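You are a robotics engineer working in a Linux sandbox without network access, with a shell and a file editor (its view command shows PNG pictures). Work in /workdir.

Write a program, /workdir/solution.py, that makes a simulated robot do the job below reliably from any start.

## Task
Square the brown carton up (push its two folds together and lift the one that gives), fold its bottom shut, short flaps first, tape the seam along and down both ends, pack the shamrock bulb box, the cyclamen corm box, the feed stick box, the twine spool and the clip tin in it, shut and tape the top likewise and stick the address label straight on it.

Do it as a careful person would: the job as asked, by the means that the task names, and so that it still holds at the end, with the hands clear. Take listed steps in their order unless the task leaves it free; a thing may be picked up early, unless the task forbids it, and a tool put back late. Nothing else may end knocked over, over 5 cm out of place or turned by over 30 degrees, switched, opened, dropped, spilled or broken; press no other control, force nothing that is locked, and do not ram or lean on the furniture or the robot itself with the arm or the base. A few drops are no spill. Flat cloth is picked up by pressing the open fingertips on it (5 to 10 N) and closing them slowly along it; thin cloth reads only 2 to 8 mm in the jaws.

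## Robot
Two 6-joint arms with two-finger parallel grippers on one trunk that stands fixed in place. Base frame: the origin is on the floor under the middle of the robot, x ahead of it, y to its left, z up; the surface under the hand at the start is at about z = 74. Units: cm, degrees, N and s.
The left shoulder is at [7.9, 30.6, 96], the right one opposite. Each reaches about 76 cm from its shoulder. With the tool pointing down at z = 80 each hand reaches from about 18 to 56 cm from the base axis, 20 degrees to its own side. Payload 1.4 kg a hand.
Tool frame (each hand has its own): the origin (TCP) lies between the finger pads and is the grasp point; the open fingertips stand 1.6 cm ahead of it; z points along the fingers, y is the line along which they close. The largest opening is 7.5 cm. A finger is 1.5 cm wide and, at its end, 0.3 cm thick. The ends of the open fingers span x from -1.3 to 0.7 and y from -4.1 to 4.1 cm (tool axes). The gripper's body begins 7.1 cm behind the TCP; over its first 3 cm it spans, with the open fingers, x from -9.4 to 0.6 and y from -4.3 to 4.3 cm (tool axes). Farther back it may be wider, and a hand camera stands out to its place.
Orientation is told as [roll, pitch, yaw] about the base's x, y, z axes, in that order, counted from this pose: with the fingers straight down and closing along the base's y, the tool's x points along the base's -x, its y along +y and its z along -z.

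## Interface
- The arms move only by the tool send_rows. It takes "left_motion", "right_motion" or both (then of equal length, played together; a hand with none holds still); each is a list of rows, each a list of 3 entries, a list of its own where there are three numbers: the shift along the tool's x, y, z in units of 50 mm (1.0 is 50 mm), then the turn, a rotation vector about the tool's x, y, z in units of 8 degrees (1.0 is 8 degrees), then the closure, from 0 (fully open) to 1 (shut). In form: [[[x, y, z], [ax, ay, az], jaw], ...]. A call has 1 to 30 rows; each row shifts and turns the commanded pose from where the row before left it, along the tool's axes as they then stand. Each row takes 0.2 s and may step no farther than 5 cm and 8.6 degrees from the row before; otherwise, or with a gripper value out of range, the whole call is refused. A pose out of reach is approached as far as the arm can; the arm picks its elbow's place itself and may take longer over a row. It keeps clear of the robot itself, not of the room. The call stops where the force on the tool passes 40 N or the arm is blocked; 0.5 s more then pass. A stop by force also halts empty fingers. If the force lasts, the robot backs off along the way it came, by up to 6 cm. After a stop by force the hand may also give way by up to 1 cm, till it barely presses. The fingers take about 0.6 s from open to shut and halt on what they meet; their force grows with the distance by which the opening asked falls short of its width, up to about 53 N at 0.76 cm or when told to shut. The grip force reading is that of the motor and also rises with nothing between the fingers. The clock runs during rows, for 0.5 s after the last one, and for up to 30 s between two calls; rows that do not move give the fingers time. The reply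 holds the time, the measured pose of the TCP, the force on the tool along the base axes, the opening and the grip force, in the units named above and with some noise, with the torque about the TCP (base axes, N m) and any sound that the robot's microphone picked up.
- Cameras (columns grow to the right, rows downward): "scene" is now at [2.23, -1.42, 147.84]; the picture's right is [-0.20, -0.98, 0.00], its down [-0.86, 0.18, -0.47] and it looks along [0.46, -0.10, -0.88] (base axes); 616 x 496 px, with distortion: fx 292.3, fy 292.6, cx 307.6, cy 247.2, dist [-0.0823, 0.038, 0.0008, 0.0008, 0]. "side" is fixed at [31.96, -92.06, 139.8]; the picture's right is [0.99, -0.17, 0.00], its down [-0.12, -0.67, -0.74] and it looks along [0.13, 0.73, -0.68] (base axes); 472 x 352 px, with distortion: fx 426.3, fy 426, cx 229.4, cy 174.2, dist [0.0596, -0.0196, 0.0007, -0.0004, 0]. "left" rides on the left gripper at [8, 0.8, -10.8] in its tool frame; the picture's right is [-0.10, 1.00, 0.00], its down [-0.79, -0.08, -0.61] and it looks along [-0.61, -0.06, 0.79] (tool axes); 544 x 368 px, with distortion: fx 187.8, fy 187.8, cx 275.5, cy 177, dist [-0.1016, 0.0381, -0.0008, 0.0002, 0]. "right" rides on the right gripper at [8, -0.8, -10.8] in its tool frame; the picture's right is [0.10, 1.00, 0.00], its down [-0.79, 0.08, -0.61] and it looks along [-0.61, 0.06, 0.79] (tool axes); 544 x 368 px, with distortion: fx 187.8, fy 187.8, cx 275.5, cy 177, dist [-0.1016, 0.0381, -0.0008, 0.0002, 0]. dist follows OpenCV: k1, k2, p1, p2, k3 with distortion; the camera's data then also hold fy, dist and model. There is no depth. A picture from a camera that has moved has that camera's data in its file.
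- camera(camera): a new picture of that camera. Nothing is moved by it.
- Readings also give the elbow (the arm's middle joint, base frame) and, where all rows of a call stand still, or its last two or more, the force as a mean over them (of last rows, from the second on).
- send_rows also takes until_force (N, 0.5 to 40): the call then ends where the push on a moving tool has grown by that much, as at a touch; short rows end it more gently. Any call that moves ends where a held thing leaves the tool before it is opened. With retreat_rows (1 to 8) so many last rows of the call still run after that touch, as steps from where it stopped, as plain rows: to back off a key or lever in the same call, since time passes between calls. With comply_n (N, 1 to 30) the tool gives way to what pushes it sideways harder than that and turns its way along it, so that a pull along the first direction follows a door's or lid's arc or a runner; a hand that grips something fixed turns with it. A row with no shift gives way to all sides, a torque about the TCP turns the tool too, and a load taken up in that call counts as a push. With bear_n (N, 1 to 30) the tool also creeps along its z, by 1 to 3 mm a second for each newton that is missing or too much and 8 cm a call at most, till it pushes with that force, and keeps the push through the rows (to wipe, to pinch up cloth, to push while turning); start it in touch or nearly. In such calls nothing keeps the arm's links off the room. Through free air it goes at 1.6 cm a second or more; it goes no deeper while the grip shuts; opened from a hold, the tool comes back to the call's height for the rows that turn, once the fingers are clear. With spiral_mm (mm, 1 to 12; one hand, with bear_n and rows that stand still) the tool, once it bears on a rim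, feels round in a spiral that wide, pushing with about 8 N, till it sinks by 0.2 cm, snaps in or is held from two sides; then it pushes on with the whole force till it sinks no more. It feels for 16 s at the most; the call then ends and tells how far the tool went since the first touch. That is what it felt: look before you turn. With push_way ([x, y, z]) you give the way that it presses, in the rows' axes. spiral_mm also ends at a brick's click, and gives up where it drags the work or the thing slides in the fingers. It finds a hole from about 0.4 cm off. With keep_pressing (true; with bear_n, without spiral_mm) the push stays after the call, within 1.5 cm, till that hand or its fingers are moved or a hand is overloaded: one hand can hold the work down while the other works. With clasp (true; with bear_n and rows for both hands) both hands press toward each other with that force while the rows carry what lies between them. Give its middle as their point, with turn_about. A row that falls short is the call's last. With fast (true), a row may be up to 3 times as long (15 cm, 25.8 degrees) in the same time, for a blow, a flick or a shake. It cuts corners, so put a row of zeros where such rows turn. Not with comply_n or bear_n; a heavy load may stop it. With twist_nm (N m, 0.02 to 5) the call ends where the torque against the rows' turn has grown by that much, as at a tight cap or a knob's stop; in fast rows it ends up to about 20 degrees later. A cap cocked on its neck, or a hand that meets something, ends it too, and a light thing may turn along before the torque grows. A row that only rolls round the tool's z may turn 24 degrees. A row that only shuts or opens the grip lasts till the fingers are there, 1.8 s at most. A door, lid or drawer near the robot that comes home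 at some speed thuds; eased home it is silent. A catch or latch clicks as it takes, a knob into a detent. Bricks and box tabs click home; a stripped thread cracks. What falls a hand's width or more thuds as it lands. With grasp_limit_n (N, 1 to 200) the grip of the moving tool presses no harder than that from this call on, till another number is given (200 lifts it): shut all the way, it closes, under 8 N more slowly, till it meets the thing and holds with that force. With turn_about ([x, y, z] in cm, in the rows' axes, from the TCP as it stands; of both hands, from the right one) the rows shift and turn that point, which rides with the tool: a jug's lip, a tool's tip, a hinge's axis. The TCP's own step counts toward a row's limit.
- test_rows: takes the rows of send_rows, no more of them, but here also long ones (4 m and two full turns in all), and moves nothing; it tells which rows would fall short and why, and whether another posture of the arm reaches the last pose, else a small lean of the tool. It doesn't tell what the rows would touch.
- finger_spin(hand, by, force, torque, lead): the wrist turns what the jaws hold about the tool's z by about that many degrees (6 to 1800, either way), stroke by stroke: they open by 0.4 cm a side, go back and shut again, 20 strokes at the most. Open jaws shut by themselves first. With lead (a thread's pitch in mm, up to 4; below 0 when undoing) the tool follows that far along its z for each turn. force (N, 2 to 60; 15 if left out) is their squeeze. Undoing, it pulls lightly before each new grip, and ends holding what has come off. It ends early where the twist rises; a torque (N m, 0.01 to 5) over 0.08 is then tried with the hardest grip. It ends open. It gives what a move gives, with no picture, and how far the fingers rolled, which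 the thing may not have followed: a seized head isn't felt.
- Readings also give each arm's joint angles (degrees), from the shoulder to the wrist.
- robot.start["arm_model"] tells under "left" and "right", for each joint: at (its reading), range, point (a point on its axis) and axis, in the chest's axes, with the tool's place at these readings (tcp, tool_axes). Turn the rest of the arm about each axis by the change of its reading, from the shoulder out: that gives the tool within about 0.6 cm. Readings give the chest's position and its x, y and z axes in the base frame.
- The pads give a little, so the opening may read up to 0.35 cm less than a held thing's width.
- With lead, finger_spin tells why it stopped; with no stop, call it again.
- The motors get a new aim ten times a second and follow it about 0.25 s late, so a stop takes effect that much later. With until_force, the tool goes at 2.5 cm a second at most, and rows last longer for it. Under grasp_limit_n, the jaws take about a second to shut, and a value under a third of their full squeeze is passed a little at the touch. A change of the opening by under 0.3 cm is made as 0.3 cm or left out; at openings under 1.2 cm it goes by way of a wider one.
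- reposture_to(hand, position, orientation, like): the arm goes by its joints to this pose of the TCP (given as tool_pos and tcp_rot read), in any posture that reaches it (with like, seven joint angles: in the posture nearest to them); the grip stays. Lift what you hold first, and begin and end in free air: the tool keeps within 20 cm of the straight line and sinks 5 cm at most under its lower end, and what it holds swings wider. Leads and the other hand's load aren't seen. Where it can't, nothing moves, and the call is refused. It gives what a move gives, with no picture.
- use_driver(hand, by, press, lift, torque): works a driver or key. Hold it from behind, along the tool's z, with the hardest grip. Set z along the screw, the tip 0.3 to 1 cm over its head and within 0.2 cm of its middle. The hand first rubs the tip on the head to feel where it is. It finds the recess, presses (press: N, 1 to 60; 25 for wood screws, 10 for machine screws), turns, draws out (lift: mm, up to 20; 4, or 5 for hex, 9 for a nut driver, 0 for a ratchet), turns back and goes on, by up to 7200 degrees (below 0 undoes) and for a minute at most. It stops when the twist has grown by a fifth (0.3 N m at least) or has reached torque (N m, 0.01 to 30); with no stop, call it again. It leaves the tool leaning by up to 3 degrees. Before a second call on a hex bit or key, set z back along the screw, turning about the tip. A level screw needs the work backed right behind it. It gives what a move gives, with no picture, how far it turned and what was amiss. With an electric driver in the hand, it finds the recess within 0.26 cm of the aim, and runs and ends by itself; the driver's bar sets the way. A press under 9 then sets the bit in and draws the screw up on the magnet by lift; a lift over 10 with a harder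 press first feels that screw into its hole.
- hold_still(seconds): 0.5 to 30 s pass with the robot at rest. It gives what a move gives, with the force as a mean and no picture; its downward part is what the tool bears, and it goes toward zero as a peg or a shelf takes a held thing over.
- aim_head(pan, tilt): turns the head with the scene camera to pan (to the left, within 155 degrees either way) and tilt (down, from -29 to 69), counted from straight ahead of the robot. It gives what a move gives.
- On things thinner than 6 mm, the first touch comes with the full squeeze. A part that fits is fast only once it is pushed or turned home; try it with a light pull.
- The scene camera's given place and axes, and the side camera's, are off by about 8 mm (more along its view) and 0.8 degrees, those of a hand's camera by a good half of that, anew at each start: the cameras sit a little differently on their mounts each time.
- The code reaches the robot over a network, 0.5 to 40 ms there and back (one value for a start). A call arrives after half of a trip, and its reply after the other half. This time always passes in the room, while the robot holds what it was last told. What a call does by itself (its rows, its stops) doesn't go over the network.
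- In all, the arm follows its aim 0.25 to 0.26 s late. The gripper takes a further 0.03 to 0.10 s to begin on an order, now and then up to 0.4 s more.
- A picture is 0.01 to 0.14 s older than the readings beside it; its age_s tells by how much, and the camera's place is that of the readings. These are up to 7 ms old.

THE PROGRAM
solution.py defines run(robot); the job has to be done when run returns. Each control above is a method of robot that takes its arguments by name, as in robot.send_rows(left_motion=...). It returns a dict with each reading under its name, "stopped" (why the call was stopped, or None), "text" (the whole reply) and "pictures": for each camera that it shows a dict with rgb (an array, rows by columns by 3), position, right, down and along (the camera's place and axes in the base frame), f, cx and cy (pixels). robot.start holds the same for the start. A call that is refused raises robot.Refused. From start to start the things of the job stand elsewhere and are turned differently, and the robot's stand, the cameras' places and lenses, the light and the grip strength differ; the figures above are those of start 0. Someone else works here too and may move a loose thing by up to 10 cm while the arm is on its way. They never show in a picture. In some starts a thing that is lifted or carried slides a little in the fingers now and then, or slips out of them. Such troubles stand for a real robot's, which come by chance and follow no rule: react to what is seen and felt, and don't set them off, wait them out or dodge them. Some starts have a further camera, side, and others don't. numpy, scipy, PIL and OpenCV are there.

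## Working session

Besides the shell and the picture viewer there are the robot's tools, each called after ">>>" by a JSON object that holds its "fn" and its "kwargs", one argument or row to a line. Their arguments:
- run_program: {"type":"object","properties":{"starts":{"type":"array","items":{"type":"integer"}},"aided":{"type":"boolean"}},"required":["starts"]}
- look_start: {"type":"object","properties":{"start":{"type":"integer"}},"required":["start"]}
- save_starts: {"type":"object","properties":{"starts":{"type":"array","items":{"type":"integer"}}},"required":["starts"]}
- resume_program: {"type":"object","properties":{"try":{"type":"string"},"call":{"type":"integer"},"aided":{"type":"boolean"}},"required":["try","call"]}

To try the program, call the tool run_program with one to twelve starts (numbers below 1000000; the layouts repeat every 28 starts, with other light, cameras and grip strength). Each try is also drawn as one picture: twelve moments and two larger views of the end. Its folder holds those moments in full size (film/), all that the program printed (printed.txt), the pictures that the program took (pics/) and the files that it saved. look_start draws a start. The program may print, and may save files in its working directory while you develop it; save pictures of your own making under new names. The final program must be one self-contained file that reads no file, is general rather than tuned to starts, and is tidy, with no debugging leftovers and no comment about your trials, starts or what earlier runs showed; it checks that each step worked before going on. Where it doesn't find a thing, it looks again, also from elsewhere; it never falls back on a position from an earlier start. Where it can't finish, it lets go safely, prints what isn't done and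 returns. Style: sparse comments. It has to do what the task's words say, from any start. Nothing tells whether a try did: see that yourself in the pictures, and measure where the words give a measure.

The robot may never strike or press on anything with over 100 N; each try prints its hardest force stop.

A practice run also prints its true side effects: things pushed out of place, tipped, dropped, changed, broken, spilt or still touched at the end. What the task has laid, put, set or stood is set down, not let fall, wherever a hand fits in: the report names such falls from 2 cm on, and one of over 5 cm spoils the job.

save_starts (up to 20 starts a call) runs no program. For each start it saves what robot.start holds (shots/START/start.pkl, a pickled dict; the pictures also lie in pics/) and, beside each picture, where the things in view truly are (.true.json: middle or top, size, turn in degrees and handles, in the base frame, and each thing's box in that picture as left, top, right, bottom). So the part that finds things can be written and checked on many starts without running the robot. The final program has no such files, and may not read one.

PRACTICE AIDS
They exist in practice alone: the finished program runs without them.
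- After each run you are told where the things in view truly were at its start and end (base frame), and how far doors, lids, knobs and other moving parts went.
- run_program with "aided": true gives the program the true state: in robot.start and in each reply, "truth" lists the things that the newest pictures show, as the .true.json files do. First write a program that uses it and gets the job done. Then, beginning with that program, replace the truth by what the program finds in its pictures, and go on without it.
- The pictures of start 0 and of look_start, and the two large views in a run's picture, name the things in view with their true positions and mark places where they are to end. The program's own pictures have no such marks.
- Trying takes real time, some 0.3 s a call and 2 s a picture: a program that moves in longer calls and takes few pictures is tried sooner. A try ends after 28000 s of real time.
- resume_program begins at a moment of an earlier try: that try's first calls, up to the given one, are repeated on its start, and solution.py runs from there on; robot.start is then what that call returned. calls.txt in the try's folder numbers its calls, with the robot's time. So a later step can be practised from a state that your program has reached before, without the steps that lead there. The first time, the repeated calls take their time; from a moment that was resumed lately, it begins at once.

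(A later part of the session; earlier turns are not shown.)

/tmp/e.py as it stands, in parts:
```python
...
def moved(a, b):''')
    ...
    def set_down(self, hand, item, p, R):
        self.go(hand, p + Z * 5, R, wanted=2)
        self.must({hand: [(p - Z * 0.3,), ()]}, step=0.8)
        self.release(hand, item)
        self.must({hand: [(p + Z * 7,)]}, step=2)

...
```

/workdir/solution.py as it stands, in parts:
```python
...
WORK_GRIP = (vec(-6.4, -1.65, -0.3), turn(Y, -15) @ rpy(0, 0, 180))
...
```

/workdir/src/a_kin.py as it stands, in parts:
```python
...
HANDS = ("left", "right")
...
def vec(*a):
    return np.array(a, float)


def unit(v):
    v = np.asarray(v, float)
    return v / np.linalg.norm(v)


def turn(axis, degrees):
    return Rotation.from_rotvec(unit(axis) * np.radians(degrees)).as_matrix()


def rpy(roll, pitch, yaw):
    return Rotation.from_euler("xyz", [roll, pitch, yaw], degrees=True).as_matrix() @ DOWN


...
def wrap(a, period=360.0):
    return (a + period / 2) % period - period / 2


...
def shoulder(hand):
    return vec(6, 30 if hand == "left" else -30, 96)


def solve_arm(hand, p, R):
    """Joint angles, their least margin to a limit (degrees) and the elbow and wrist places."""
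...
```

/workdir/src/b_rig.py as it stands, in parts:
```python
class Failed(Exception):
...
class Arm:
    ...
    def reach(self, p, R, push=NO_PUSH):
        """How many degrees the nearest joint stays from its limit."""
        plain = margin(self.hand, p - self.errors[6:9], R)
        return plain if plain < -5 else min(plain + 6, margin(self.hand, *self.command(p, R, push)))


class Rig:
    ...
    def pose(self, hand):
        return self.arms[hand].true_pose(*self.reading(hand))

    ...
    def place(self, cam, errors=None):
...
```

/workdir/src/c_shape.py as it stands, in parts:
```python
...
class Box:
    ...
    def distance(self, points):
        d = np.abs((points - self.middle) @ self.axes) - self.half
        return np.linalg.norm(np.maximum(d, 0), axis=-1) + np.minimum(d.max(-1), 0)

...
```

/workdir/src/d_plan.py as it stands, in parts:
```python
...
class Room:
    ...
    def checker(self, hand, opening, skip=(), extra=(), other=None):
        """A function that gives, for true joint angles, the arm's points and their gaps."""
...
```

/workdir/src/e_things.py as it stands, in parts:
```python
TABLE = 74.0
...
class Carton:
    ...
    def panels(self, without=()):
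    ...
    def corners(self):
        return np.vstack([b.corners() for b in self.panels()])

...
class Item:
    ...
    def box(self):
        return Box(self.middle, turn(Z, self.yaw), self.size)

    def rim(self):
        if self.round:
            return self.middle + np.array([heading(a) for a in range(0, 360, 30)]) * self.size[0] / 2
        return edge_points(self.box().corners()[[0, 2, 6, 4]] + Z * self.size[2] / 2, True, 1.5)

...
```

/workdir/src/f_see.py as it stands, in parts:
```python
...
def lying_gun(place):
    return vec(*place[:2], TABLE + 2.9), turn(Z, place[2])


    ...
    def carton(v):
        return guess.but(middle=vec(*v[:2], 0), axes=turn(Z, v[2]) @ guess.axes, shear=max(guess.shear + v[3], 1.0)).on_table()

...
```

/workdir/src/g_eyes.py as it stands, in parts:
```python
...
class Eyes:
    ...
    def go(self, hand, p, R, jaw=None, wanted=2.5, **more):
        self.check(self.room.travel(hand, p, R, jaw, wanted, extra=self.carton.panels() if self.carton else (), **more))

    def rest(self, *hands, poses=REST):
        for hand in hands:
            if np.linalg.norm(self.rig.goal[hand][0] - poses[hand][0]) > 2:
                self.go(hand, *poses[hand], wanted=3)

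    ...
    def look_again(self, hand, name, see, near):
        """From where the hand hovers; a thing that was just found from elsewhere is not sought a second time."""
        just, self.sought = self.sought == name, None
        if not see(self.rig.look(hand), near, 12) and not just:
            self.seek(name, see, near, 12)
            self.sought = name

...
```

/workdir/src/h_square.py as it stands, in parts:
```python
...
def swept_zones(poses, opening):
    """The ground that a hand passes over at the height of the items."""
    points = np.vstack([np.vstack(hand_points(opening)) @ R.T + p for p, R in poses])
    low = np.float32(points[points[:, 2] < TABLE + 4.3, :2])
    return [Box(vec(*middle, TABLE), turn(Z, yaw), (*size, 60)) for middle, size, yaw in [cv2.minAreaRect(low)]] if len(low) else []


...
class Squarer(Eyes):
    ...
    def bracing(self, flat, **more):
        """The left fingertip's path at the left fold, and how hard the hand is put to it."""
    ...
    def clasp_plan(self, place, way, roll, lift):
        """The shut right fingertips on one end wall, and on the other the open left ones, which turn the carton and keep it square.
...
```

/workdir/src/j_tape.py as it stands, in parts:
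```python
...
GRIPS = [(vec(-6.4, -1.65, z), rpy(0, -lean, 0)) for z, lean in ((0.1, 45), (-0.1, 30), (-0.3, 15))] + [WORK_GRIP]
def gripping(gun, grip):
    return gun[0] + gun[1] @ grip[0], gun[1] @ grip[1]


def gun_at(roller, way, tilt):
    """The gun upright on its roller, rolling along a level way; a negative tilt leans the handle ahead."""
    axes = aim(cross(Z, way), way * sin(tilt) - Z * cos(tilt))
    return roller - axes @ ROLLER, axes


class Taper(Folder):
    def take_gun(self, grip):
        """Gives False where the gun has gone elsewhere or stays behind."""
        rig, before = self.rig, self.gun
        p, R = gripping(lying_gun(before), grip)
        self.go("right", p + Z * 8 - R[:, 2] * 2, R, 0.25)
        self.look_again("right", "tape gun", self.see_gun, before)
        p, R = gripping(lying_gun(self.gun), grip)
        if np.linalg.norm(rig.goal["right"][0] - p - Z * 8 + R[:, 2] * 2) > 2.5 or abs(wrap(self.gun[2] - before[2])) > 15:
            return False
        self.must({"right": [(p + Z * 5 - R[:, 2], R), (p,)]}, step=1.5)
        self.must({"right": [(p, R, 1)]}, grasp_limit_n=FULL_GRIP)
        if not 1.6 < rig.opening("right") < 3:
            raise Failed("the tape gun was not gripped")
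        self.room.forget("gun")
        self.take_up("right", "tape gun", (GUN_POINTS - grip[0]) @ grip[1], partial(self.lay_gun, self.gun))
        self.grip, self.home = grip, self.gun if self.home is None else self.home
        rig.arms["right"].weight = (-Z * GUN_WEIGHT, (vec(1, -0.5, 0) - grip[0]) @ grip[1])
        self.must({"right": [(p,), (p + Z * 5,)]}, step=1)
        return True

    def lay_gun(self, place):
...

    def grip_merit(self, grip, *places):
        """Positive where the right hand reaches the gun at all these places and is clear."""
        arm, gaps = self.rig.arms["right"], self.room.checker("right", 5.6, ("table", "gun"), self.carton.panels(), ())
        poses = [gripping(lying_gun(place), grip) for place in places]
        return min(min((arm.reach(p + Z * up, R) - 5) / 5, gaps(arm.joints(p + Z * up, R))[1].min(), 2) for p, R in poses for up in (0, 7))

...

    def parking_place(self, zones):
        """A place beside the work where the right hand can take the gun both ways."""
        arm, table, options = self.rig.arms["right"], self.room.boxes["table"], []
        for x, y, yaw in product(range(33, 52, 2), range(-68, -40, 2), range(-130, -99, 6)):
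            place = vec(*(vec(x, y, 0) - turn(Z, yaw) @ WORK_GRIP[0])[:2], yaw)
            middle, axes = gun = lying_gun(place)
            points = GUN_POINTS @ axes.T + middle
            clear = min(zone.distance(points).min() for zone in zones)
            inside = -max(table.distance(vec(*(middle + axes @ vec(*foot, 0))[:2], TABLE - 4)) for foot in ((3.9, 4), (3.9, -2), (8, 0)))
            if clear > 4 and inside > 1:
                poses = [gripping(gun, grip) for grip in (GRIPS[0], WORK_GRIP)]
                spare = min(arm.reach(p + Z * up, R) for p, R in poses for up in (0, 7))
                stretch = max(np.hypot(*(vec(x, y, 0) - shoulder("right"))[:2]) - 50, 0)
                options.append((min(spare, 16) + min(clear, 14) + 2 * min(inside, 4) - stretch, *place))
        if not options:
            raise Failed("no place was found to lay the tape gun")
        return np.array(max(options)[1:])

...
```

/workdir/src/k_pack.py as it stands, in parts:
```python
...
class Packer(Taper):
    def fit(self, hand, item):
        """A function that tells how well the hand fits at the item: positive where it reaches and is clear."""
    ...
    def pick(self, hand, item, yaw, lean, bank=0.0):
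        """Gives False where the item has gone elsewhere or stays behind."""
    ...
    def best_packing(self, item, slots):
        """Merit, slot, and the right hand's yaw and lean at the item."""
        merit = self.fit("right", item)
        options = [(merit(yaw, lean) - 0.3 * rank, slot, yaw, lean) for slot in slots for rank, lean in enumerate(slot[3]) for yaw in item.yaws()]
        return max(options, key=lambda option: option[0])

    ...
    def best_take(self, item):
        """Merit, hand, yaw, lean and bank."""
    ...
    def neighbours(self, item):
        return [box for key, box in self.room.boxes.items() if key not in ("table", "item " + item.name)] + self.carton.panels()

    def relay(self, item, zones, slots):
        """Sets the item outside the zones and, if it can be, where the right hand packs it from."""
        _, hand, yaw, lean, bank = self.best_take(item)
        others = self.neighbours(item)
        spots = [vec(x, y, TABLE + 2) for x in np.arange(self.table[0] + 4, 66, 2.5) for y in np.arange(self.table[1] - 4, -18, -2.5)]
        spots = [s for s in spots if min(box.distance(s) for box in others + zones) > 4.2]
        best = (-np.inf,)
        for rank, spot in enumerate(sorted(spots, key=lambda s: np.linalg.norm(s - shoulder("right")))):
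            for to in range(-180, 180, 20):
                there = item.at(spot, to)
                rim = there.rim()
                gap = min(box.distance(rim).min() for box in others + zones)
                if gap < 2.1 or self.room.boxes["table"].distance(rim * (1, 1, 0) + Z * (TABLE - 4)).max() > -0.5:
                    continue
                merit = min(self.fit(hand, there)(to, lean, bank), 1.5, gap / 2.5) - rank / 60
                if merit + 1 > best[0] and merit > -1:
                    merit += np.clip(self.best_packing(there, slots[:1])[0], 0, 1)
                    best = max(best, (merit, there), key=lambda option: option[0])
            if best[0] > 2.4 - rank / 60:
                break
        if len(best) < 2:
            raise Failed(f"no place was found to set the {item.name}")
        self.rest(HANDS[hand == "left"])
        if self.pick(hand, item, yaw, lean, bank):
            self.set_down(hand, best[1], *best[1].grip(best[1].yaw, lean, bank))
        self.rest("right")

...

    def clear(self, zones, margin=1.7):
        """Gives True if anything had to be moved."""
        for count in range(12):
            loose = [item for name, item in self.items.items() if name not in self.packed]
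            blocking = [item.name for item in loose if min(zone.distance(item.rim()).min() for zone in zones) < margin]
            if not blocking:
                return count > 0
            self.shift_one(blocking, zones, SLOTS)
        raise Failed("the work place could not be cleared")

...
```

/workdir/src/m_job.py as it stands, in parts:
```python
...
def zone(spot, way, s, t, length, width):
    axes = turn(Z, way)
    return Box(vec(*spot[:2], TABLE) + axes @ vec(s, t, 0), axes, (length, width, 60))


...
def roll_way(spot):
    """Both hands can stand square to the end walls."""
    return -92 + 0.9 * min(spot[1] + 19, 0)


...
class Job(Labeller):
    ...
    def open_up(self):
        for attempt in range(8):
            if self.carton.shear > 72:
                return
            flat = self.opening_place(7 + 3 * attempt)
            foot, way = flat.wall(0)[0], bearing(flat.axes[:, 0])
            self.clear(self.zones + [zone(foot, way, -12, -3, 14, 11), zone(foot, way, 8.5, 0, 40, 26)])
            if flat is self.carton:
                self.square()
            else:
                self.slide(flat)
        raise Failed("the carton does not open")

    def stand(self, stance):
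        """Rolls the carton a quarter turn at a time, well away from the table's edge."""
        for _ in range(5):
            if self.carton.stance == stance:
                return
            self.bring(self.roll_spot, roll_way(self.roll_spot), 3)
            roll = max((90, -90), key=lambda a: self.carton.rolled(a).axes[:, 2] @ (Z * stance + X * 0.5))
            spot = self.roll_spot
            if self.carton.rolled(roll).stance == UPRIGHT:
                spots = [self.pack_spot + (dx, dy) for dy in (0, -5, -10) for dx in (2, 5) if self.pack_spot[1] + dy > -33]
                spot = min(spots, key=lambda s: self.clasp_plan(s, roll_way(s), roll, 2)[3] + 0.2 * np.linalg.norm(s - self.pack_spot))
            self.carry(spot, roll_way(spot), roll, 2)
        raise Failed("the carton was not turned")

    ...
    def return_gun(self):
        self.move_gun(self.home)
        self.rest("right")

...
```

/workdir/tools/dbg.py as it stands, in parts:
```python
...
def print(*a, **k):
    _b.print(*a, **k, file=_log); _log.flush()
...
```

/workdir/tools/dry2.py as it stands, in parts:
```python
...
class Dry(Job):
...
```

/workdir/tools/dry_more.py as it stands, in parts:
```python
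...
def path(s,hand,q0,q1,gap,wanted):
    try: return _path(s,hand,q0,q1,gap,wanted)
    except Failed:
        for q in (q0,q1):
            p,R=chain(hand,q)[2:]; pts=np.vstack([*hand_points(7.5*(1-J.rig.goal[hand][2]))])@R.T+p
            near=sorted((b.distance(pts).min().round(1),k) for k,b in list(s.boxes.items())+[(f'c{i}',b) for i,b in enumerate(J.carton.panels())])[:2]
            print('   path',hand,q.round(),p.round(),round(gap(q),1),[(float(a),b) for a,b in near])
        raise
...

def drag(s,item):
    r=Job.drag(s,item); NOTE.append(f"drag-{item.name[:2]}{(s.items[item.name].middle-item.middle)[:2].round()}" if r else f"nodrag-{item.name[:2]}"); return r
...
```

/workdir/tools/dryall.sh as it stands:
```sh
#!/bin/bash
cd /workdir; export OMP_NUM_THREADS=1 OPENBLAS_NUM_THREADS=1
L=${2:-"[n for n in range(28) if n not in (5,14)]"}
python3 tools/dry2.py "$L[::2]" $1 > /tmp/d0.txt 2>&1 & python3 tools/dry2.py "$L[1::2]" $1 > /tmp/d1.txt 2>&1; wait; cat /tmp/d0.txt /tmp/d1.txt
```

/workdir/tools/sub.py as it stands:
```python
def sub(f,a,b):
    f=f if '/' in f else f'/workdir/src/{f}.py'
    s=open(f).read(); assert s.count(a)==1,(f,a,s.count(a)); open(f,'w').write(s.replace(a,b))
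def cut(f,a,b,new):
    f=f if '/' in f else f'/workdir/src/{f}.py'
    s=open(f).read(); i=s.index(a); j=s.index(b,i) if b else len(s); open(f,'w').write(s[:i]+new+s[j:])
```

```bash
cd /workdir && cat > tools/guns.txt <<'E'
0 56.5 -70.9 -8.5
1 54.4 -46.4 -3.7
2 60.6 -69 -14
3 59.8 -56 19.2
4 50 -50.2 10.2
6 52.5 -65.8 -3.8
7 55.5 -59.3 9.2
8 51.1 -51.2 -11.3
9 49.7 -54.4 5.8
11 51 -56.4 11
13 49.9 -69.5 9
15 52.7 -52.9 17.5
17 58.1 -62.9 1
20 46.8 -73.4 27.6
22 45.3 -64.1 9.3
E
grep -n "gun" runs/103_start20/log.txt | cut -c1-200 | head -20; cat src/a_kin.py | sed -n 55,144p; grep -n "GRIP" old/src14/j_tape.py | head
```

```text
19:#46 SEE gun by scene: [ 46.8 -73.4  27.6]


def sin(degrees):
    return np.sin(np.radians(degrees))


def cos(degrees):
    return np.cos(np.radians(degrees))


def heading(degrees):
    return vec(cos(degrees), sin(degrees), 0)


def bearing(v):
    return np.degrees(np.arctan2(v[1], v[0]))


def wrap(a, period=360.0):
    return (a + period / 2) % period - period / 2


# Arm: base yaw, three parallel pitch joints, a side bend and a roll.
UPPER, FORE, FORE_BEND, WRIST, HAND, HAND_SIDE = 26.4, 25.22, 13.76, 7.4, 16.65, 4.42
LIMITS = np.array([[-148, 173], [-88, 118], [2, 175], [-88, 88], [-88, 88], [-118, 118]], float)


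def shoulder(hand):
    return vec(6, 30 if hand == "left" else -30, 96)


def solve_arm(hand, p, R):
    """Joint angles, their least margin to a limit (degrees) and the elbow and wrist places."""
    w = p - R @ vec(HAND_SIDE, 0, HAND) - shoulder(hand)
    q1 = np.arctan2(w[1], w[0])
    u, n = vec(np.cos(q1), np.sin(q1), 0), vec(-np.sin(q1), np.cos(q1), 0)
    z = R[:, 2]
    pitch = np.arctan2(z @ u, z[2]) % (2 * np.pi)
    q5 = np.arcsin(np.clip(z @ n, -1, 1))
    x0 = u * np.cos(pitch) - Z * np.sin(pitch)
    q6 = np.arctan2(R[:, 0] @ cross(z, x0), R[:, 0] @ x0)
    r, h = w @ u - WRIST * np.sin(pitch) - 2.0, w[2] - WRIST * np.cos(pitch)
    d = np.hypot(r, h)
    c = (d * d - UPPER**2 - FORE**2) / (2 * UPPER * FORE)
    bend = np.arccos(np.clip(c, -1, 1))
    q2 = np.arctan2(r, h) - np.arctan2(FORE * np.sin(bend), UPPER + FORE * np.cos(bend))
    q = np.degrees([q1, q2, bend, 0, q5, q6])
    q[2] += FORE_BEND
    q[3] = wrap(np.degrees(pitch) - q[1] - q[2])
    low, high = q - LIMITS[:, 0], LIMITS[:, 1] - q
    low[0] = high[0] = 140 - abs(q[0])
    low[2] = np.degrees(bend) - 10 if c < 1 else -10 - 100 * (c - 1)
    elbow = shoulder(hand) + u * (2 + UPPER * np.sin(q2)) + Z * UPPER * np.cos(q2)
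    return q, min(low.min(), high.min()), elbow, shoulder(hand) + u * (r + 2) + Z * h


def margin(hand, p, R):
    return solve_arm(hand, np.asarray(p, float), R)[1]


def chain(hand, q):
    """Points on the joint axes, the axes, and the tool's pose."""
    q = np.radians(q)
    u, n = vec(np.cos(q[0]), np.sin(q[0]), 0), vec(-np.sin(q[0]), np.cos(q[0]), 0)
    pitch = q[1] + q[2] + q[3]
    upper, fore, wrist = (u * np.sin(a) + Z * np.cos(a) for a in (q[1], q[1] + q[2] - np.radians(FORE_BEND), pitch))
    points = shoulder(hand) + np.cumsum([0 * u, 2 * u, UPPER * upper, FORE * fore, WRIST * wrist, 0 * u], 0)
    x0 = u * np.cos(pitch) - Z * np.sin(pitch)
    z = wrist * np.cos(q[4]) + n * np.sin(q[4])
    y0 = n * np.cos(q[4]) - wrist * np.sin(q[4])
    x, y = x0 * np.cos(q[5]) + y0 * np.sin(q[5]), y0 * np.cos(q[5]) - x0 * np.sin(q[5])
    return points, np.array([Z, n, n, n, -x0, z]), points[4] + HAND_SIDE * x + HAND * z, np.column_stack([x, y, z])


def joint_torques(hand, q, point, force):
    points, axes, _, _ = chain(hand, q)
    return (np.cross(point - points, force) * axes).sum(1) / 100


def reachable(hand, p, R, point=np.zeros(3)):
    """The pose itself or, beyond the joints' range, the nearest one that keeps the tool's point in place."""
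    q, spare = solve_arm(hand, p, R)[:2]
    if spare >= 5:
        return p, R
    low, high = LIMITS[:, 0] + vec(15, 5.5, 27.5, 5.5, 5.5, 5.5), LIMITS[:, 1] - 5.5

    def miss(q):
        at, axes = chain(hand, q)[2:]
        return np.r_[8 * (at + axes @ point - p - R @ point), rotvec(R.T @ axes)]
    return chain(hand, least_squares(miss, np.clip(q, low + 0.1, high - 0.1), bounds=(low, high), xtol=1e-4).x)[2:]
6:CARRY_GRIP = (vec(-6.4, -1.65, 0.1), rpy(0, -45, 0))
7:WORK_GRIP = (vec(-6.4, -1.65, -0.3), turn(Y, -15) @ rpy(0, 0, 180))
32:            self.must({"right": [(p, R, 1)]}, grasp_limit_n=FULL_GRIP)
63:            place = vec(*(vec(x, y, 0) - turn(Z, yaw) @ WORK_GRIP[0])[:2], yaw)
69:                poses = [gripping(gun, grip) for grip in (CARRY_GRIP, WORK_GRIP)]
```

```bash
cd /workdir && cat > /tmp/t1.py <<'E'
exec(open('/workdir/tools/vis.py').read())
for l in open('/workdir/tools/guns.txt'):
    n,*g=map(float,l.split()); g=np.array(g)
    out=[]
    for lean in (15,30,45,55,65):
        best=None
        p,R=gripping(lying_gun(g),(vec(-6.4,-1.65,0.1),rpy(0,-lean,0)))
        q,m=solve_arm('right',p,R)[:2]
        out.append(f"{m:.0f}")
    p,R=gripping(lying_gun(g),GRIPS[0]); q=solve_arm('right',p,R)[0]
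    p2,R2=gripping(lying_gun(g),WORK_GRIP); q2=solve_arm('right',p2,R2)[0]
    print(int(n),g,out,q.round(),q2.round())
E
python3 /tmp/t1.py; grep -n "def lying_gun" -A8 src/*.py;  grep -n "^GUN\|def gun_shape\|def tape_gun" -A6 src/f_see.py | head -30
```

```text
0 [ 56.5 -70.9  -8.5] ['-55', '-13', '38', '51', '49'] [-49.  64.  62.  16.  27. -31.] [-49.  74.  40.  54.  10. 141.]
1 [ 54.4 -46.4  -3.7] ['55', '70', '53', '45', '28'] [-27.  35. 122. -19.  16. -17.] [-27.  38. 112.  16.   6. 157.]
2 [ 60.6 -69.  -14. ] ['-66', '-18', '37', '52', '57'] [-43.  65.  61.  13.  20. -21.] [-43.  76.  36.  55.   7. 152.]
3 [ 59.8 -56.   19.2] ['-26', '20', '43', '42', '34'] [-39.  61.  66.  24.  37. -49.] [-39.  68.  52.  52.  13. 123.]
4 [ 50.  -50.2  10.2] ['53', '67', '55', '47', '40'] [-40.  37. 116.  -6.  33. -40.] [-40.  40. 108.  23.  11. 131.]
6 [ 52.5 -65.8  -3.8] ['4', '42', '58', '51', '44'] [-49.  52.  85.   7.  30. -36.] [-49.  57.  73.  39.  11. 136.]
7 [ 55.5 -59.3   9.2] ['10', '42', '54', '46', '38'] [-44.  53.  83.  13.  34. -43.] [-44.  58.  71.  41.  12. 128.]
8 [ 51.1 -51.2 -11.3] ['58', '65', '50', '41', '25'] [-33.  33. 125. -22.  15. -16.] [-33.  36. 116.  14.   6. 159.]
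9 [ 49.7 -54.4   5.8] ['51', '67', '56', '48', '40'] [-44.  39. 112.  -4.  32. -40.] [-44.  42. 103.  25.  11. 132.]
11 [ 51.  -56.4  11. ] ['43', '62', '52', '43', '35'] [-45.  45.  99.   7.  36. -47.] [-45.  49.  90.  32.  12. 125.]
13 [ 49.9 -69.5   9. ] ['-27', '13', '35', '39', '30'] [-56.  65.  59.  33.  40. -57.] [-56.  71.  45.  57.  14. 116.]
15 [ 52.7 -52.9  17.5] ['42', '60', '51', '42', '33'] [-41.  46.  97.  10.  37. -50.] [-41.  49.  89.  34.  13. 122.]
17 [ 58.1 -62.9   1. ] ['-30', '25', '51', '52', '46'] [-43.  58.  74.  12.  30. -35.] [-43.  64.  59.  45.  10. 137.]
20 [ 46.8 -73.4  27.6] ['-60', '-55', '-54', '-57', '-63'] [-61.  87.  14.  79.  45. -89.] [-61.  87.  14.  79.  15.  91.]
22 [ 45.3 -64.1   9.3] ['39', '54', '48', '38', '29'] [-57.  49.  89.  19.  40. -58.] [-57.  53.  82.  39.  14. 114.]
src/f_see.py:269:def lying_gun(place):
src/f_see.py-270-    return vec(*place[:2], TABLE + 2.9), turn(Z, place[2])
src/f_see.py-271-
src/f_see.py-272-
src/f_see.py-273-def find_gun(cam, near, reach, ignore=None):
src/f_see.py-274-    """From close above, only a part of the gun shows, so it has to lie about as expected."""
src/f_see.py-275-    most = 30 if cam.name in HANDS and reach < 20 else 180
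src/f_see.py-276-    return locate(cam, [gun_shape], near, reach, np.arange(-most, most + 1, 5), ("red", "tape"), ("warm",), ignore, 0.4)[0]
src/f_see.py-277-
264:def gun_shape(place):
265-    middle, axes = lying_gun(place)
266-    return [Box(middle + axes @ vec(-8.8, -1.65, 0), axes, (13.1, 2.3, 3.3)).corners(), prism(middle + axes @ vec(3.9, 1, 0), 5.25, 4.8, 24)]
267-
268-
269-def lying_gun(place):
270-    return vec(*place[:2], TABLE + 2.9), turn(Z, place[2])
```

```bash
cd /workdir && cat > /tmp/t1.py <<'E'
exec(open('/workdir/tools/vis.py').read())
g=vec(46.8,-73.4,27.6)
for s in (-6.4,-9,-4.5):
  for skew in (0,-10,-20,-30,-40):
    out=[]
    for lean,bank in ((30,0),(45,0),(55,0),(30,15),(45,15),(15,25),(30,25)):
        p,R=gripping(lying_gun(g),(vec(s,-1.65,0.1),turn(Z,skew)@turn(X,-bank)@rpy(0,-lean,0)))
        q,m=solve_arm('right',p,R)[:2]
        out.append(f"{m:.0f}/{q[2]:.0f}")
    print(s,skew,out)
for s in (-6.4,):
  for skew in (0,-10,-20,-30,-40):
    out=[]
    for lean,bank in ((0,0),(15,0),(30,0),(45,0),(15,15),(30,15),(15,25),(30,25)):
        p,R=gripping(lying_gun(g),(vec(s,-1.65,0.1),turn(Z,skew)@turn(X,-bank)@turn(Y,-lean)@rpy(0,0,180)))
        q,m=solve_arm('right',p,R)[:2]
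        out.append(f"{m:.0f}/{q[2]:.0f}/{q[5]:.0f}")
    print('flip',s,skew,out)
E
python3 /tmp/t1.py; ls runs/103_start20/pics | sed -n 10,20p
```

```text
-6.4 0 ['-55/14', '-54/14', '-57/14', '10/34', '5/29', '37/61', '34/63']
-6.4 -10 ['-42/14', '-31/14', '-25/14', '22/46', '29/53', '36/60', '45/69']
-6.4 -20 ['-30/14', '-7/17', '18/42', '29/53', '42/65', '33/57', '48/71']
-6.4 -30 ['-20/14', '24/48', '38/62', '33/57', '49/73', '27/51', '48/72']
-6.4 -40 ['-11/14', '37/60', '50/73', '35/58', '54/78', '18/42', '47/71']
-9 0 ['-55/14', '-57/14', '-62/14', '10/34', '-3/20', '35/63', '31/64']
-9 -10 ['-42/14', '-33/14', '-30/14', '23/47', '28/51', '38/62', '42/69']
-9 -20 ['-30/14', '-12/14', '13/37', '30/54', '41/65', '36/60', '49/73']
-9 -30 ['-20/14', '23/47', '36/60', '34/58', '49/73', '31/55', '50/74']
-9 -40 ['-11/14', '36/60', '48/73', '36/60', '55/78', '24/48', '49/73']
-4.5 0 ['-55/14', '-52/14', '-54/14', '9/33', '7/31', '35/59', '36/63']
-4.5 -10 ['-43/14', '-29/14', '-23/14', '21/45', '30/54', '34/57', '44/68']
-4.5 -20 ['-31/14', '-2/22', '20/44', '28/52', '41/65', '30/54', '46/70']
-4.5 -30 ['-21/14', '25/49', '39/62', '31/55', '49/73', '24/47', '47/71']
-4.5 -40 ['-13/14', '36/60', '50/73', '33/56', '53/77', '13/37', '45/69']
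flip -6.4 0 ['-58/14/95', '-55/14/91', '-56/14/87', '-62/14/83', '3/27/91', '-14/14/87', '27/59/91', '27/51/87']
flip -6.4 -10 ['-51/14/105', '-39/14/102', '-32/14/99', '-30/14/97', '16/46/102', '19/48/99', '16/68/102', '19/66/99']
flip -6.4 -20 ['-45/14/115', '-25/14/112', '-5/18/111', '7/40/111', '5/56/113', '8/63/110', '6/74/112', '9/77/109']
flip -6.4 -30 ['-40/14/126', '-12/14/123', '-5/51/123', '-7/64/125', '-5/63/123', '-3/74/121', '-4/77/122', '-2/84/120']
flip -6.4 -40 ['-35/14/136', '-16/39/134', '-16/65/134', '-20/78/138', '-16/67/134', '-14/81/132', '-15/78/133', '-12/89/130']
005_scene.png
011_left.json
011_left.png
016_left.json
016_left.png
020_left.json
020_left.png
024_left.json
024_left.png
028_left.json
028_left.png
```

```bash
cd /workdir && cp -r src old/src15 && python3 - <<'E'
import sys; sys.path.insert(0,'tools')
from sub import *
sub('src/j_tape.py','''def gun_at(roller''','''def swung(place, angle):
    """The lying gun's place after a turn about the point where it is gripped."""
    at = WORK_GRIP[0]
    return place + vec(*(turn(Z, place[2]) @ (at - turn(Z, angle) @ at))[:2], angle)


def gun_at(roller''')
sub('src/j_tape.py','''    def take_gun(self, grip):
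        """Gives False where the gun has gone elsewhere or stays behind."""
        rig, before = self.rig, self.gun
        p, R = gripping(lying_gun(before), grip)
        self.go("right", p + Z * 8 - R[:, 2] * 2, R, 0.25)
        self.look_again("right", "tape gun", self.see_gun, before)
        p, R = gripping(lying_gun(self.gun), grip)
''','''    def take_gun(self, grip, skew=0):
        """Fingers that meet the handle askew turn it. Gives False where the gun has gone elsewhere."""
        rig, before = self.rig, self.gun
        p, R = gripping(lying_gun(swung(before, skew)), grip)
        self.go("right", p + Z * 8 - R[:, 2] * 2, R, 0 if skew else 0.25)
        self.look_again("right", "tape gun", self.see_gun, before)
        p, R = gripping(lying_gun(swung(self.gun, skew)), grip)
''')
sub('src/j_tape.py','''partial(self.lay_gun, self.gun))''','''partial(self.lay_gun, swung(self.gun, skew)))''')
cut('src/j_tape.py','    def grip_merit(','    def parking_place(','''    def grip_merit(self, grip, place):
        """Positive where the right hand is clear at the gun and not too stretched to lift it."""
        arm, gaps = self.rig.arms["right"], self.room.checker("right", 5.6, ("table", "gun"), self.carton.panels(), ())
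        p, R = gripping(lying_gun(place), grip)
        joints = [arm.joints(p + Z * up, R) for up in (0, 7)]
        return min(2, (joints[0][2] - 45) / 5, *((arm.reach(p + Z * up, R) - 5) / 5 for up in (0, 7)), *(gaps(q)[1].min() for q in joints))

    def move_gun(self, *places):
        """To the first of these places that can be reached well, by way of the parking place where no grip serves both ends."""
        for _ in range(5):
            if any(np.linalg.norm((self.gun - place)[:2]) < 2.2 and abs(wrap(self.gun[2] - place[2])) < 8 for place in places):
                return
            options = []
            for rank, grip in enumerate(GRIPS):
                takes = [(min(self.grip_merit(grip, swung(self.gun, skew)), 1.2 - abs(skew) / 40), skew) for skew in (0, -20, 20, -35, 35)]
                for number, to in enumerate((*places, self.parking)):
                    loss = 0.1 * rank + (0.2 * number if number < len(places) else 1.5)
                    options.append((min(max(takes)[0], self.grip_merit(grip, to)) - loss, grip, max(takes)[1], to))
            _, grip, skew, to = max(options, key=lambda option: option[0])
            self.rest("left")
            if self.take_gun(grip, skew):
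                self.lay_gun(to)
        raise Failed("the tape gun did not come to its place")

''')
sub('src/m_job.py','''        self.move_gun(self.home)
''','''        nearer = vec(*unit(shoulder("right")[:2] - self.home[:2]) * 1.8, 0)
        self.move_gun(self.home, *(self.home + nearer + Z * angle for angle in (0, -17, 17)))
''')
E
cat tools/sub.py; cat tools/drawlay.py | head -40
```

```text
def sub(f,a,b):
    f=f if '/' in f else f'/workdir/src/{f}.py'
    s=open(f).read(); assert s.count(a)==1,(f,a,s.count(a)); open(f,'w').write(s.replace(a,b))
def cut(f,a,b,new):
    f=f if '/' in f else f'/workdir/src/{f}.py'
    s=open(f).read(); i=s.index(a); j=s.index(b,i) if b else len(s); open(f,'w').write(s[:i]+new+s[j:])
import sys,pickle; sys.path.insert(0,'tools')
from layouts import *
import cv2
W=np.full((4*250,7*200,3),255,np.uint8)
for n in range(28):
    d=layout(n)
    c=d['brown carton inside']; a=np.radians(c['yaw']); ex=np.array([np.cos(a),np.sin(a)]); ey=np.array([-ex[1],ex[0]]); o=np.array(c['top'][:2])+4.5*ey
    def px(p): return (int((n%7)*200+ (45-p[1])*1.6), int((n//7)*250+(110-p[0])*1.6))
    def rect(o,ex,l,r,w,col):
        ey=np.array([-ex[1],ex[0]])
        cv2.polylines(W,[np.array([px(o+ex*s+ey*t) for s,t in((l,-w),(r,-w),(r,w),(l,w))])],True,col,1)
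    rect(o,ex,-12,29,13.7,(0,90,160))
    s=f"{n:2d} C{o.round(0)} {c['yaw']:.0f} "
    for k,col in(('shamrock bulb box',(0,160,0)),('cyclamen corm box',(200,0,200)),('feed stick box',(255,0,0)),('twine spool',(0,120,200)),('clip tin',(0,200,200)),('address label',(0,0,0)),('red tape gun',(0,0,255))):
        t=d.get(k)
        if t:
            b=np.radians(t['yaw']); e=np.array([np.cos(b),np.sin(b)]); q=np.array(t['centre'][:2])
            rect(q,e,-t['size'][0]/2,t['size'][0]/2,t['size'][1]/2,col)
            if k in('address label',): s+=f" lab({(q-o)@ex:.0f},{(q-o)@ey:.0f})"
    for y in(30,-30): cv2.circle(W,px((6,y)),3,(0,0,0),-1); cv2.ellipse(W,px((6,y)),(85,85),0,215,325,(180,180,180),1)
    cv2.putText(W,str(n),((n%7)*200+5,(n//7)*250+50),0,.6,(0,0,0),1)
    print(s,end=' | ')
cv2.imwrite('v/lay.png',np.vstack([W[i*250+30:i*250+175] for i in range(4)]))
```

```bash
cd /workdir && cat >> tools/dry_more.py <<'E'

def top_view(zones,name):
    W=np.full((520,800,3),255,np.uint8); px=lambda p:(int((50-p[1])*6),int((95-p[0])*6))
    def rect(b,col,th=1): cv2.polylines(W,[np.array([px(p) for p in cv2.convexHull(np.float32(b.corners()[:,:2]))[:,0]])],True,col,th)
    for k,b in J.room.boxes.items(): rect(b,(0,0,0),2); cv2.putText(W,k.replace('item ','')[:4],px(b.middle),0,.4,(0,0,0))
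    for b in J.carton.panels(): rect(b,(0,90,160))
    for z in zones: rect(z,(0,0,255))
    for y in (30,-30): cv2.circle(W,px((6,y)),4,(0,0,0),-1)
    cv2.imwrite(name,W)
_relay=Dry.relay
def _rl(s,item,zones,slots):
    try: return _relay(s,item,zones,slots)
    except Failed: top_view(zones,f'/workdir/v/top{N}.png'); raise
Dry.relay=_rl
E
timeout 570 tools/dryall.sh 99 "[0,11,20,12,10,13]"
```

```text
0: r[ 47. -25.] s[ 43.5 -17. ] p[ 41. -17.] tw>34,11 fe>39,4 cy>56,11 [r-59 l1] | d R d d d R 20s FAIL 6 no place was found to set the feed stick box set_up/stand/_c/carry/clear/shift_one/_rl/relay/relay
     2:carry/clasp_plan costr 14; 5:carry/clasp_plan costr 46; 5:tape_seam/hold_shut reachr 7; 5:tape_seam/take_gun reachr 6; 6:carry/clasp_plan costr 46; 6:<lambda>/clasp_plan costl 14
20: r[ 44. -28.] s[ 41. -28.] p[ 41. -28.] sh>29,-2 cy>42,-6 slide[-3. -1.]-21 [r-59 l4] | d R d d d R tw>29,8 R d sh>32,-6 drag-cl[-4.  3.] cl>29,-6 d 40s 
     1:squaring_cost/cracking costr 72; 1:slide/slide costl 19; 1:square/bracing costl 14; 1:open_up/square hitl feeder l 0.6; 1:square/_ot hitl feeder l 0.6; 1:square/raise_tube hitl feeder l 0.6; 2:carry/clasp_plan costr 28; 2:carry/clasp_plan costl 14; 2:_c/carry hitl feeder l 0.9; 2:_c/carry reachr 4.8; 3:fold_flaps/fold_short reachr 4.5; 5:carry/clasp_plan costr 80; 5:_c/carry reachr 5; 5:tape_seam/hold_shut reachr 9; 5:tape_seam/take_gun reachr 8; 6:carry/clasp_plan costr 75; 10:carry/clasp_plan costr 68; 10:tape_seam/hold_shut reachr 8; 10:tape_seam/take_gun reachr 7; 12:label/take_label hitl feeder 3.1; 12:label/press_label reachr 7; 12:label/rest reachr 6
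10: r[ 44. -23.] s[ 43.5 -24. ] p[ 41. -27.] cl>29,21 sh>29,1 drag-cy[-5. -0.] cy>39,21 slide[-2.  3.]17 [r-69 l42] | d R d d d R R d cl>29,-6 d 46s 
     1:squaring_cost/bracing costl 116; 1:squaring_cost/cracking costr 47; 2:_c/carry hitl feeder l 0.2; 3:fold_flaps/fold_short reachr 4.1; 5:carry/clasp_plan costr 73; 5:tape_seam/hold_shut reachr 7; 5:tape_seam/take_gun reachr 6; 6:carry/clasp_plan costr 69; 6:<lambda>/clasp_plan costl 24; 10:carry/clasp_plan costr 67; 10:tape_seam/hold_shut reachr 7; 10:tape_seam/take_gun reachr 6; 12:label/take_label hitl feeder 3.1; 12:label/press_label reachr 7; 12:label/rest reachr 6
11: r[ 47. -17.] s[ 43.5 -17. ] p[ 41. -23.] sh>34,28 drag-cy[-5.  0.] cy>36,8 slide[-7.  4.]-19 [r-68 l42] | d R d d d R R d sh>36,-2 fe>36,-2 cl>34,-4 d 42s 
     1:squaring_cost/cracking costr 27; 1:squaring_cost/bracing costl 92; 1:square/bracing costl 14; 1:open_up/square hitl cyclamen 0.5; 1:square/_ot hitl cyclamen 0.5; 1:square/raise_tube hitl cyclamen 0.6; 5:carry/clasp_plan costr 46; 5:tape_seam/hold_shut reachr 7; 5:tape_seam/take_gun reachr 6; 6:carry/clasp_plan costr 46; 6:<lambda>/clasp_plan costl 16; 10:carry/clasp_plan costr 43; 10:hold_shut/pinch_poses costl 13; 10:tape_seam/hold_shut reachr 6; 10:tape_seam/take_gun reachr 6; 12:label/take_label hitl feeder 2.9; 12:label/press_label reachr 6; 12:label/rest reachr 6
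12: r[ 52. -18.] s[ 45. -17.] p[ 43. -17.] sh>42,26 2s FAIL 1 no place was found to set the cyclamen corm box open_up/clear/shift_one/_rl/relay/relay
13: r[ 47. -27.] s[ 41. -17.] p[ 41. -25.] tw>34,1 sh>36,11 slide[-8.  0.]0 [r-70 l40] | d R d d d R R d cl>34,-4 fe>36,-4 drag-cy[-12.  -0.] cy>36,-4 d 41s 
     1:squaring_cost/bracing costl 169; 1:squaring_cost/cracking costr 40; 1:slide/slide costl 174; 5:carry/clasp_plan costr 39; 5:_c/carry reachr 4.9; 5:tape_seam/hold_shut reachr 8; 5:tape_seam/take_gun reachr 8; 6:carry/clasp_plan costr 40; 6:<lambda>/clasp_plan costl 16; 10:carry/clasp_plan costr 34; 10:hold_shut/pinch_poses costl 14; 10:tape_seam/hold_shut reachr 8; 10:tape_seam/take_gun reachr 7; 12:label/take_label hitl feeder 3.2; 12:label/press_label reachr 6; 12:label/rest reachr 6
```

```bash
cd /workdir && python3 -c "
import cv2,numpy as np
cv2.imwrite('v/a.png',np.hstack([cv2.imread(f'v/top{n}.png')[60:480,:640] for n in (0,12)]))"
```

```text
(no output)
```

View /workdir/v/a.png

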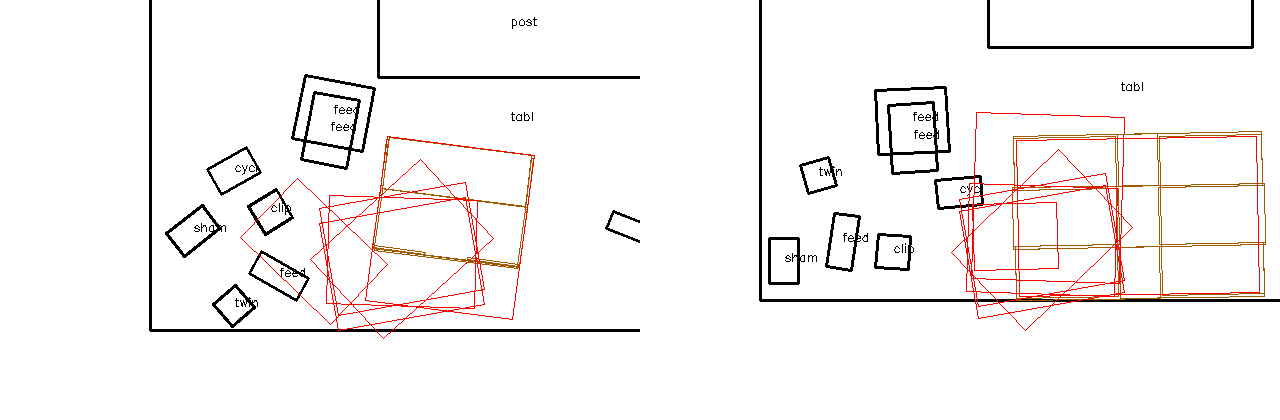

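```bash
cd /workdir && python3 - <<'E'
import sys; sys.path.insert(0,'tools')
from sub import *
cut('k_pack','    def relay(','    def drag(','''    def free_place(self, item, take, zones, slots, space):
        """Outside the zones and, if it can be, where the right hand packs the item from."""
        _, hand, _, lean, bank = take
        others = self.neighbours(item)

        def gap(points):
            return min([box.distance(points).min() + 2.1 - space for box in others] + [zone.distance(points).min() for zone in zones])

        spots = [vec(x, y, TABLE + 2) for x in np.arange(self.table[0] + 3, 70, space + 0.4) for y in np.arange(self.table[1] - 3, -18, -space - 0.4)]
        best = (-np.inf, None)
        for spot in sorted((s for s in spots if gap(s) > 4.2), key=lambda s: np.linalg.norm(s - shoulder("right"))):
            far = np.linalg.norm(spot - shoulder("right")) / 25
            if best[0] > 2.4 - far:
                break
            for there in (item.at(spot, to) for to in range(-180, 180, 20)):
                clear = gap(there.rim())
                if clear > 2.1 and self.room.boxes["table"].distance(there.rim() * (1, 1, 0) + Z * (TABLE - 4)).max() < -0.3:
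                    merit = min(self.fit(hand, there)(there.yaw, lean, bank), 1.5, clear / 2.5)
                    if merit > -0.3 and merit + 1 - far > best[0]:
                        merit += np.clip(self.best_packing(there, slots[:1])[0], 0, 1) - far
                        best = max(best, (merit, there), key=lambda option: option[0])
        return best[1]

    def relay(self, item, zones, slots):
        _, hand, yaw, lean, bank = take = self.best_take(item)
        there = self.free_place(item, take, zones, slots, 2.1) or self.free_place(item, take, zones, slots, 1)
        if there is None:
            raise Failed(f"no place was found to set the {item.name}")
        self.rest(HANDS[hand == "left"])
        if self.pick(hand, item, yaw, lean, bank):
            self.set_down(hand, there, *there.grip(there.yaw, lean, bank))
        self.rest("right")

''')
sub('k_pack','''    def clear(self, zones, margin=1.7):
        """Gives True if anything had to be moved."""
        for count in range(12):
            loose = [item for name, item in self.items.items() if name not in self.packed]
            blocking = [item.name for item in loose if min(zone.distance(item.rim()).min() for zone in zones) < margin]
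            if not blocking:
''','''    def in_the_way(self, zones, margin):
        return [name for name, item in self.items.items() if name not in self.packed and any(z.distance(item.rim()).min() < margin for z in zones)]

    def clear(self, zones, margin=1.7):
        """Gives True if anything had to be moved."""
        for count in range(12):
            blocking = self.in_the_way(zones, margin)
            if not blocking:
''')
sub('m_job','''                spot = min(spots, key=lambda s: self.clasp_plan(s, roll_way(s), roll, 2)[3] + 0.2 * np.linalg.norm(s - self.pack_spot))
''','''                spot = min(spots, key=partial(self.landing_cost, roll))
''')
sub('m_job','''    def stand(self, stance):''','''    def landing_cost(self, roll, spot):
        _, poses, opening, cost = self.clasp_plan(spot, roll_way(spot), roll, 2)
        return cost + 0.2 * np.linalg.norm(spot - self.pack_spot) + 4 * len(self.in_the_way(swept_zones(poses["left"], opening), 0.8))

    def stand(self, stance):''')
sub('m_job','''            self.clear(self.zones + [zone(foot, way, -12, -3, 14, 11), zone(foot, way, 8.5, 0, 40, 26)])
''','''            swept = swept_zones([pose[:2] for pose in self.bracing(flat, skip=("item",))[0]], 0)
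            self.clear(self.zones + swept + [zone(foot, way, 8.5, 0, 40, 26)])
''')
E
timeout 590 tools/dryall.sh 99 "[0,11,12,27,2,10]"
```

```text
0: r[ 47. -25.] s[ 43.5 -17. ] p[ 41. -17.] tw>33,10 fe>38,2 cy>36,20 [r-59 l1] | d R d d d R cy>36,20 R d sh>36,12 fe>36,4 d 36s 
     2:carry/clasp_plan costr 14; 5:carry/clasp_plan costr 46; 5:tape_seam/hold_shut reachr 7; 5:tape_seam/take_gun reachr 6; 6:carry/clasp_plan costr 46; 10:carry/clasp_plan costr 41; 10:hold_shut/pinch_poses costl 13; 10:tape_seam/hold_shut reachr 6; 10:tape_seam/take_gun reachr 6; 12:label/take_label hitl feeder 3.0; 12:label/press_label reachr 6; 12:label/rest reachr 6
12: r[ 52. -18.] s[ 45. -17.] p[ 43. -17.] sh>40,27 cy>50,4 [r-59 l1] | d R d d d R cl>66,22 R d sh>40,7 fe>40,7 tw>38,4 cl>40,4 drag-cy[-5. -0.] cy>40,4 d 44s 
     5:carry/clasp_plan costr 51; 5:tape_seam/hold_shut reachr 5; 5:tape_seam/take_gun reachr 4.7; 6:carry/clasp_plan costr 52; 6:landing_cost/clasp_plan costl 19; 6:_c/carry hitl feeder l 0.2; 10:carry/clasp_plan costr 49; 10:tape_seam/hold_shut reachr 4.5; 10:tape_seam/take_gun reachr 4.3; 12:label/take_label hitl feeder 3.2; 12:label/press_label reachr 6; 12:label/rest reachr 6
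2: r[ 52. -24.] s[ 45. -17.] p[ 43. -17.] cy>40,4 tw>38,14 fe>48,14 [r-67 l18] | d R d d d R cy>40,24 fe>48,14 R d cy>40,4 sh>40,4 cl>40,4 d 36s 
     5:carry/clasp_plan costr 51; 5:tape_seam/hold_shut reachr 5; 5:tape_seam/take_gun reachr 4.8; 6:carry/clasp_plan costr 53; 6:landing_cost/clasp_plan costl 27; 10:carry/clasp_plan costr 49; 10:tape_seam/hold_shut reachr 4.5; 10:tape_seam/take_gun reachr 4.3; 12:label/take_label hitl feeder 3.1; 12:label/press_label reachr 6; 12:label/rest reachr 6
11: r[ 47. -17.] s[ 43.5 -17. ] p[ 41. -23.] sh>36,30 drag-cy[-5.  0.] cy>53,32 slide[-7.  4.]-19 [r-68 l57] | d R d d d R R d sh>36,-3 cl>36,-3 cy>36,-3 fe>36,-3 d 45s 
     1:squaring_cost/cracking costr 27; 1:squaring_cost/bracing costl 92; 3:fold_flaps/fold_short reachr 4.1; 5:carry/clasp_plan costr 46; 5:tape_seam/hold_shut reachr 7; 5:tape_seam/take_gun reachr 6; 6:carry/clasp_plan costr 46; 10:carry/clasp_plan costr 43; 10:hold_shut/pinch_poses costl 13; 10:tape_seam/hold_shut reachr 6; 10:tape_seam/take_gun reachr 6; 12:label/take_label hitl feeder 2.9; 12:label/press_label reachr 6; 12:label/rest reachr 6
27: r[ 52. -17.] s[ 45. -17.] p[ 43. -17.] sh>40,30 [r-59 l51] | d R d d d R R d sh>40,4 fe>40,4 tw>38,4 cl>40,4 drag-cy[-5.  0.] cy>40,7 d 38s 
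     5:carry/clasp_plan costr 51; 5:tape_seam/hold_shut reachr 5; 5:tape_seam/take_gun reachr 4.2; 6:carry/clasp_plan costr 52; 6:_c/carry hitl feeder l 0.6; 10:carry/clasp_plan costr 49; 10:tape_seam/hold_shut reachr 4.5; 10:tape_seam/take_gun reachr 4.3; 12:label/take_label hitl feeder 3.1; 12:label/press_label reachr 6; 12:label/rest reachr 6
10: r[ 44. -23.] s[ 43.5 -24. ] p[ 41. -27.] cl>30,22 sh>40,22 fe>50,14 drag-cy[-5. -0.] 17s FAIL 1 no place was found to set the cyclamen corm box open_up/clear/shift_one/_rl/relay/relay
     1:squaring_cost/bracing costl 116; 1:squaring_cost/cracking costr 47
```

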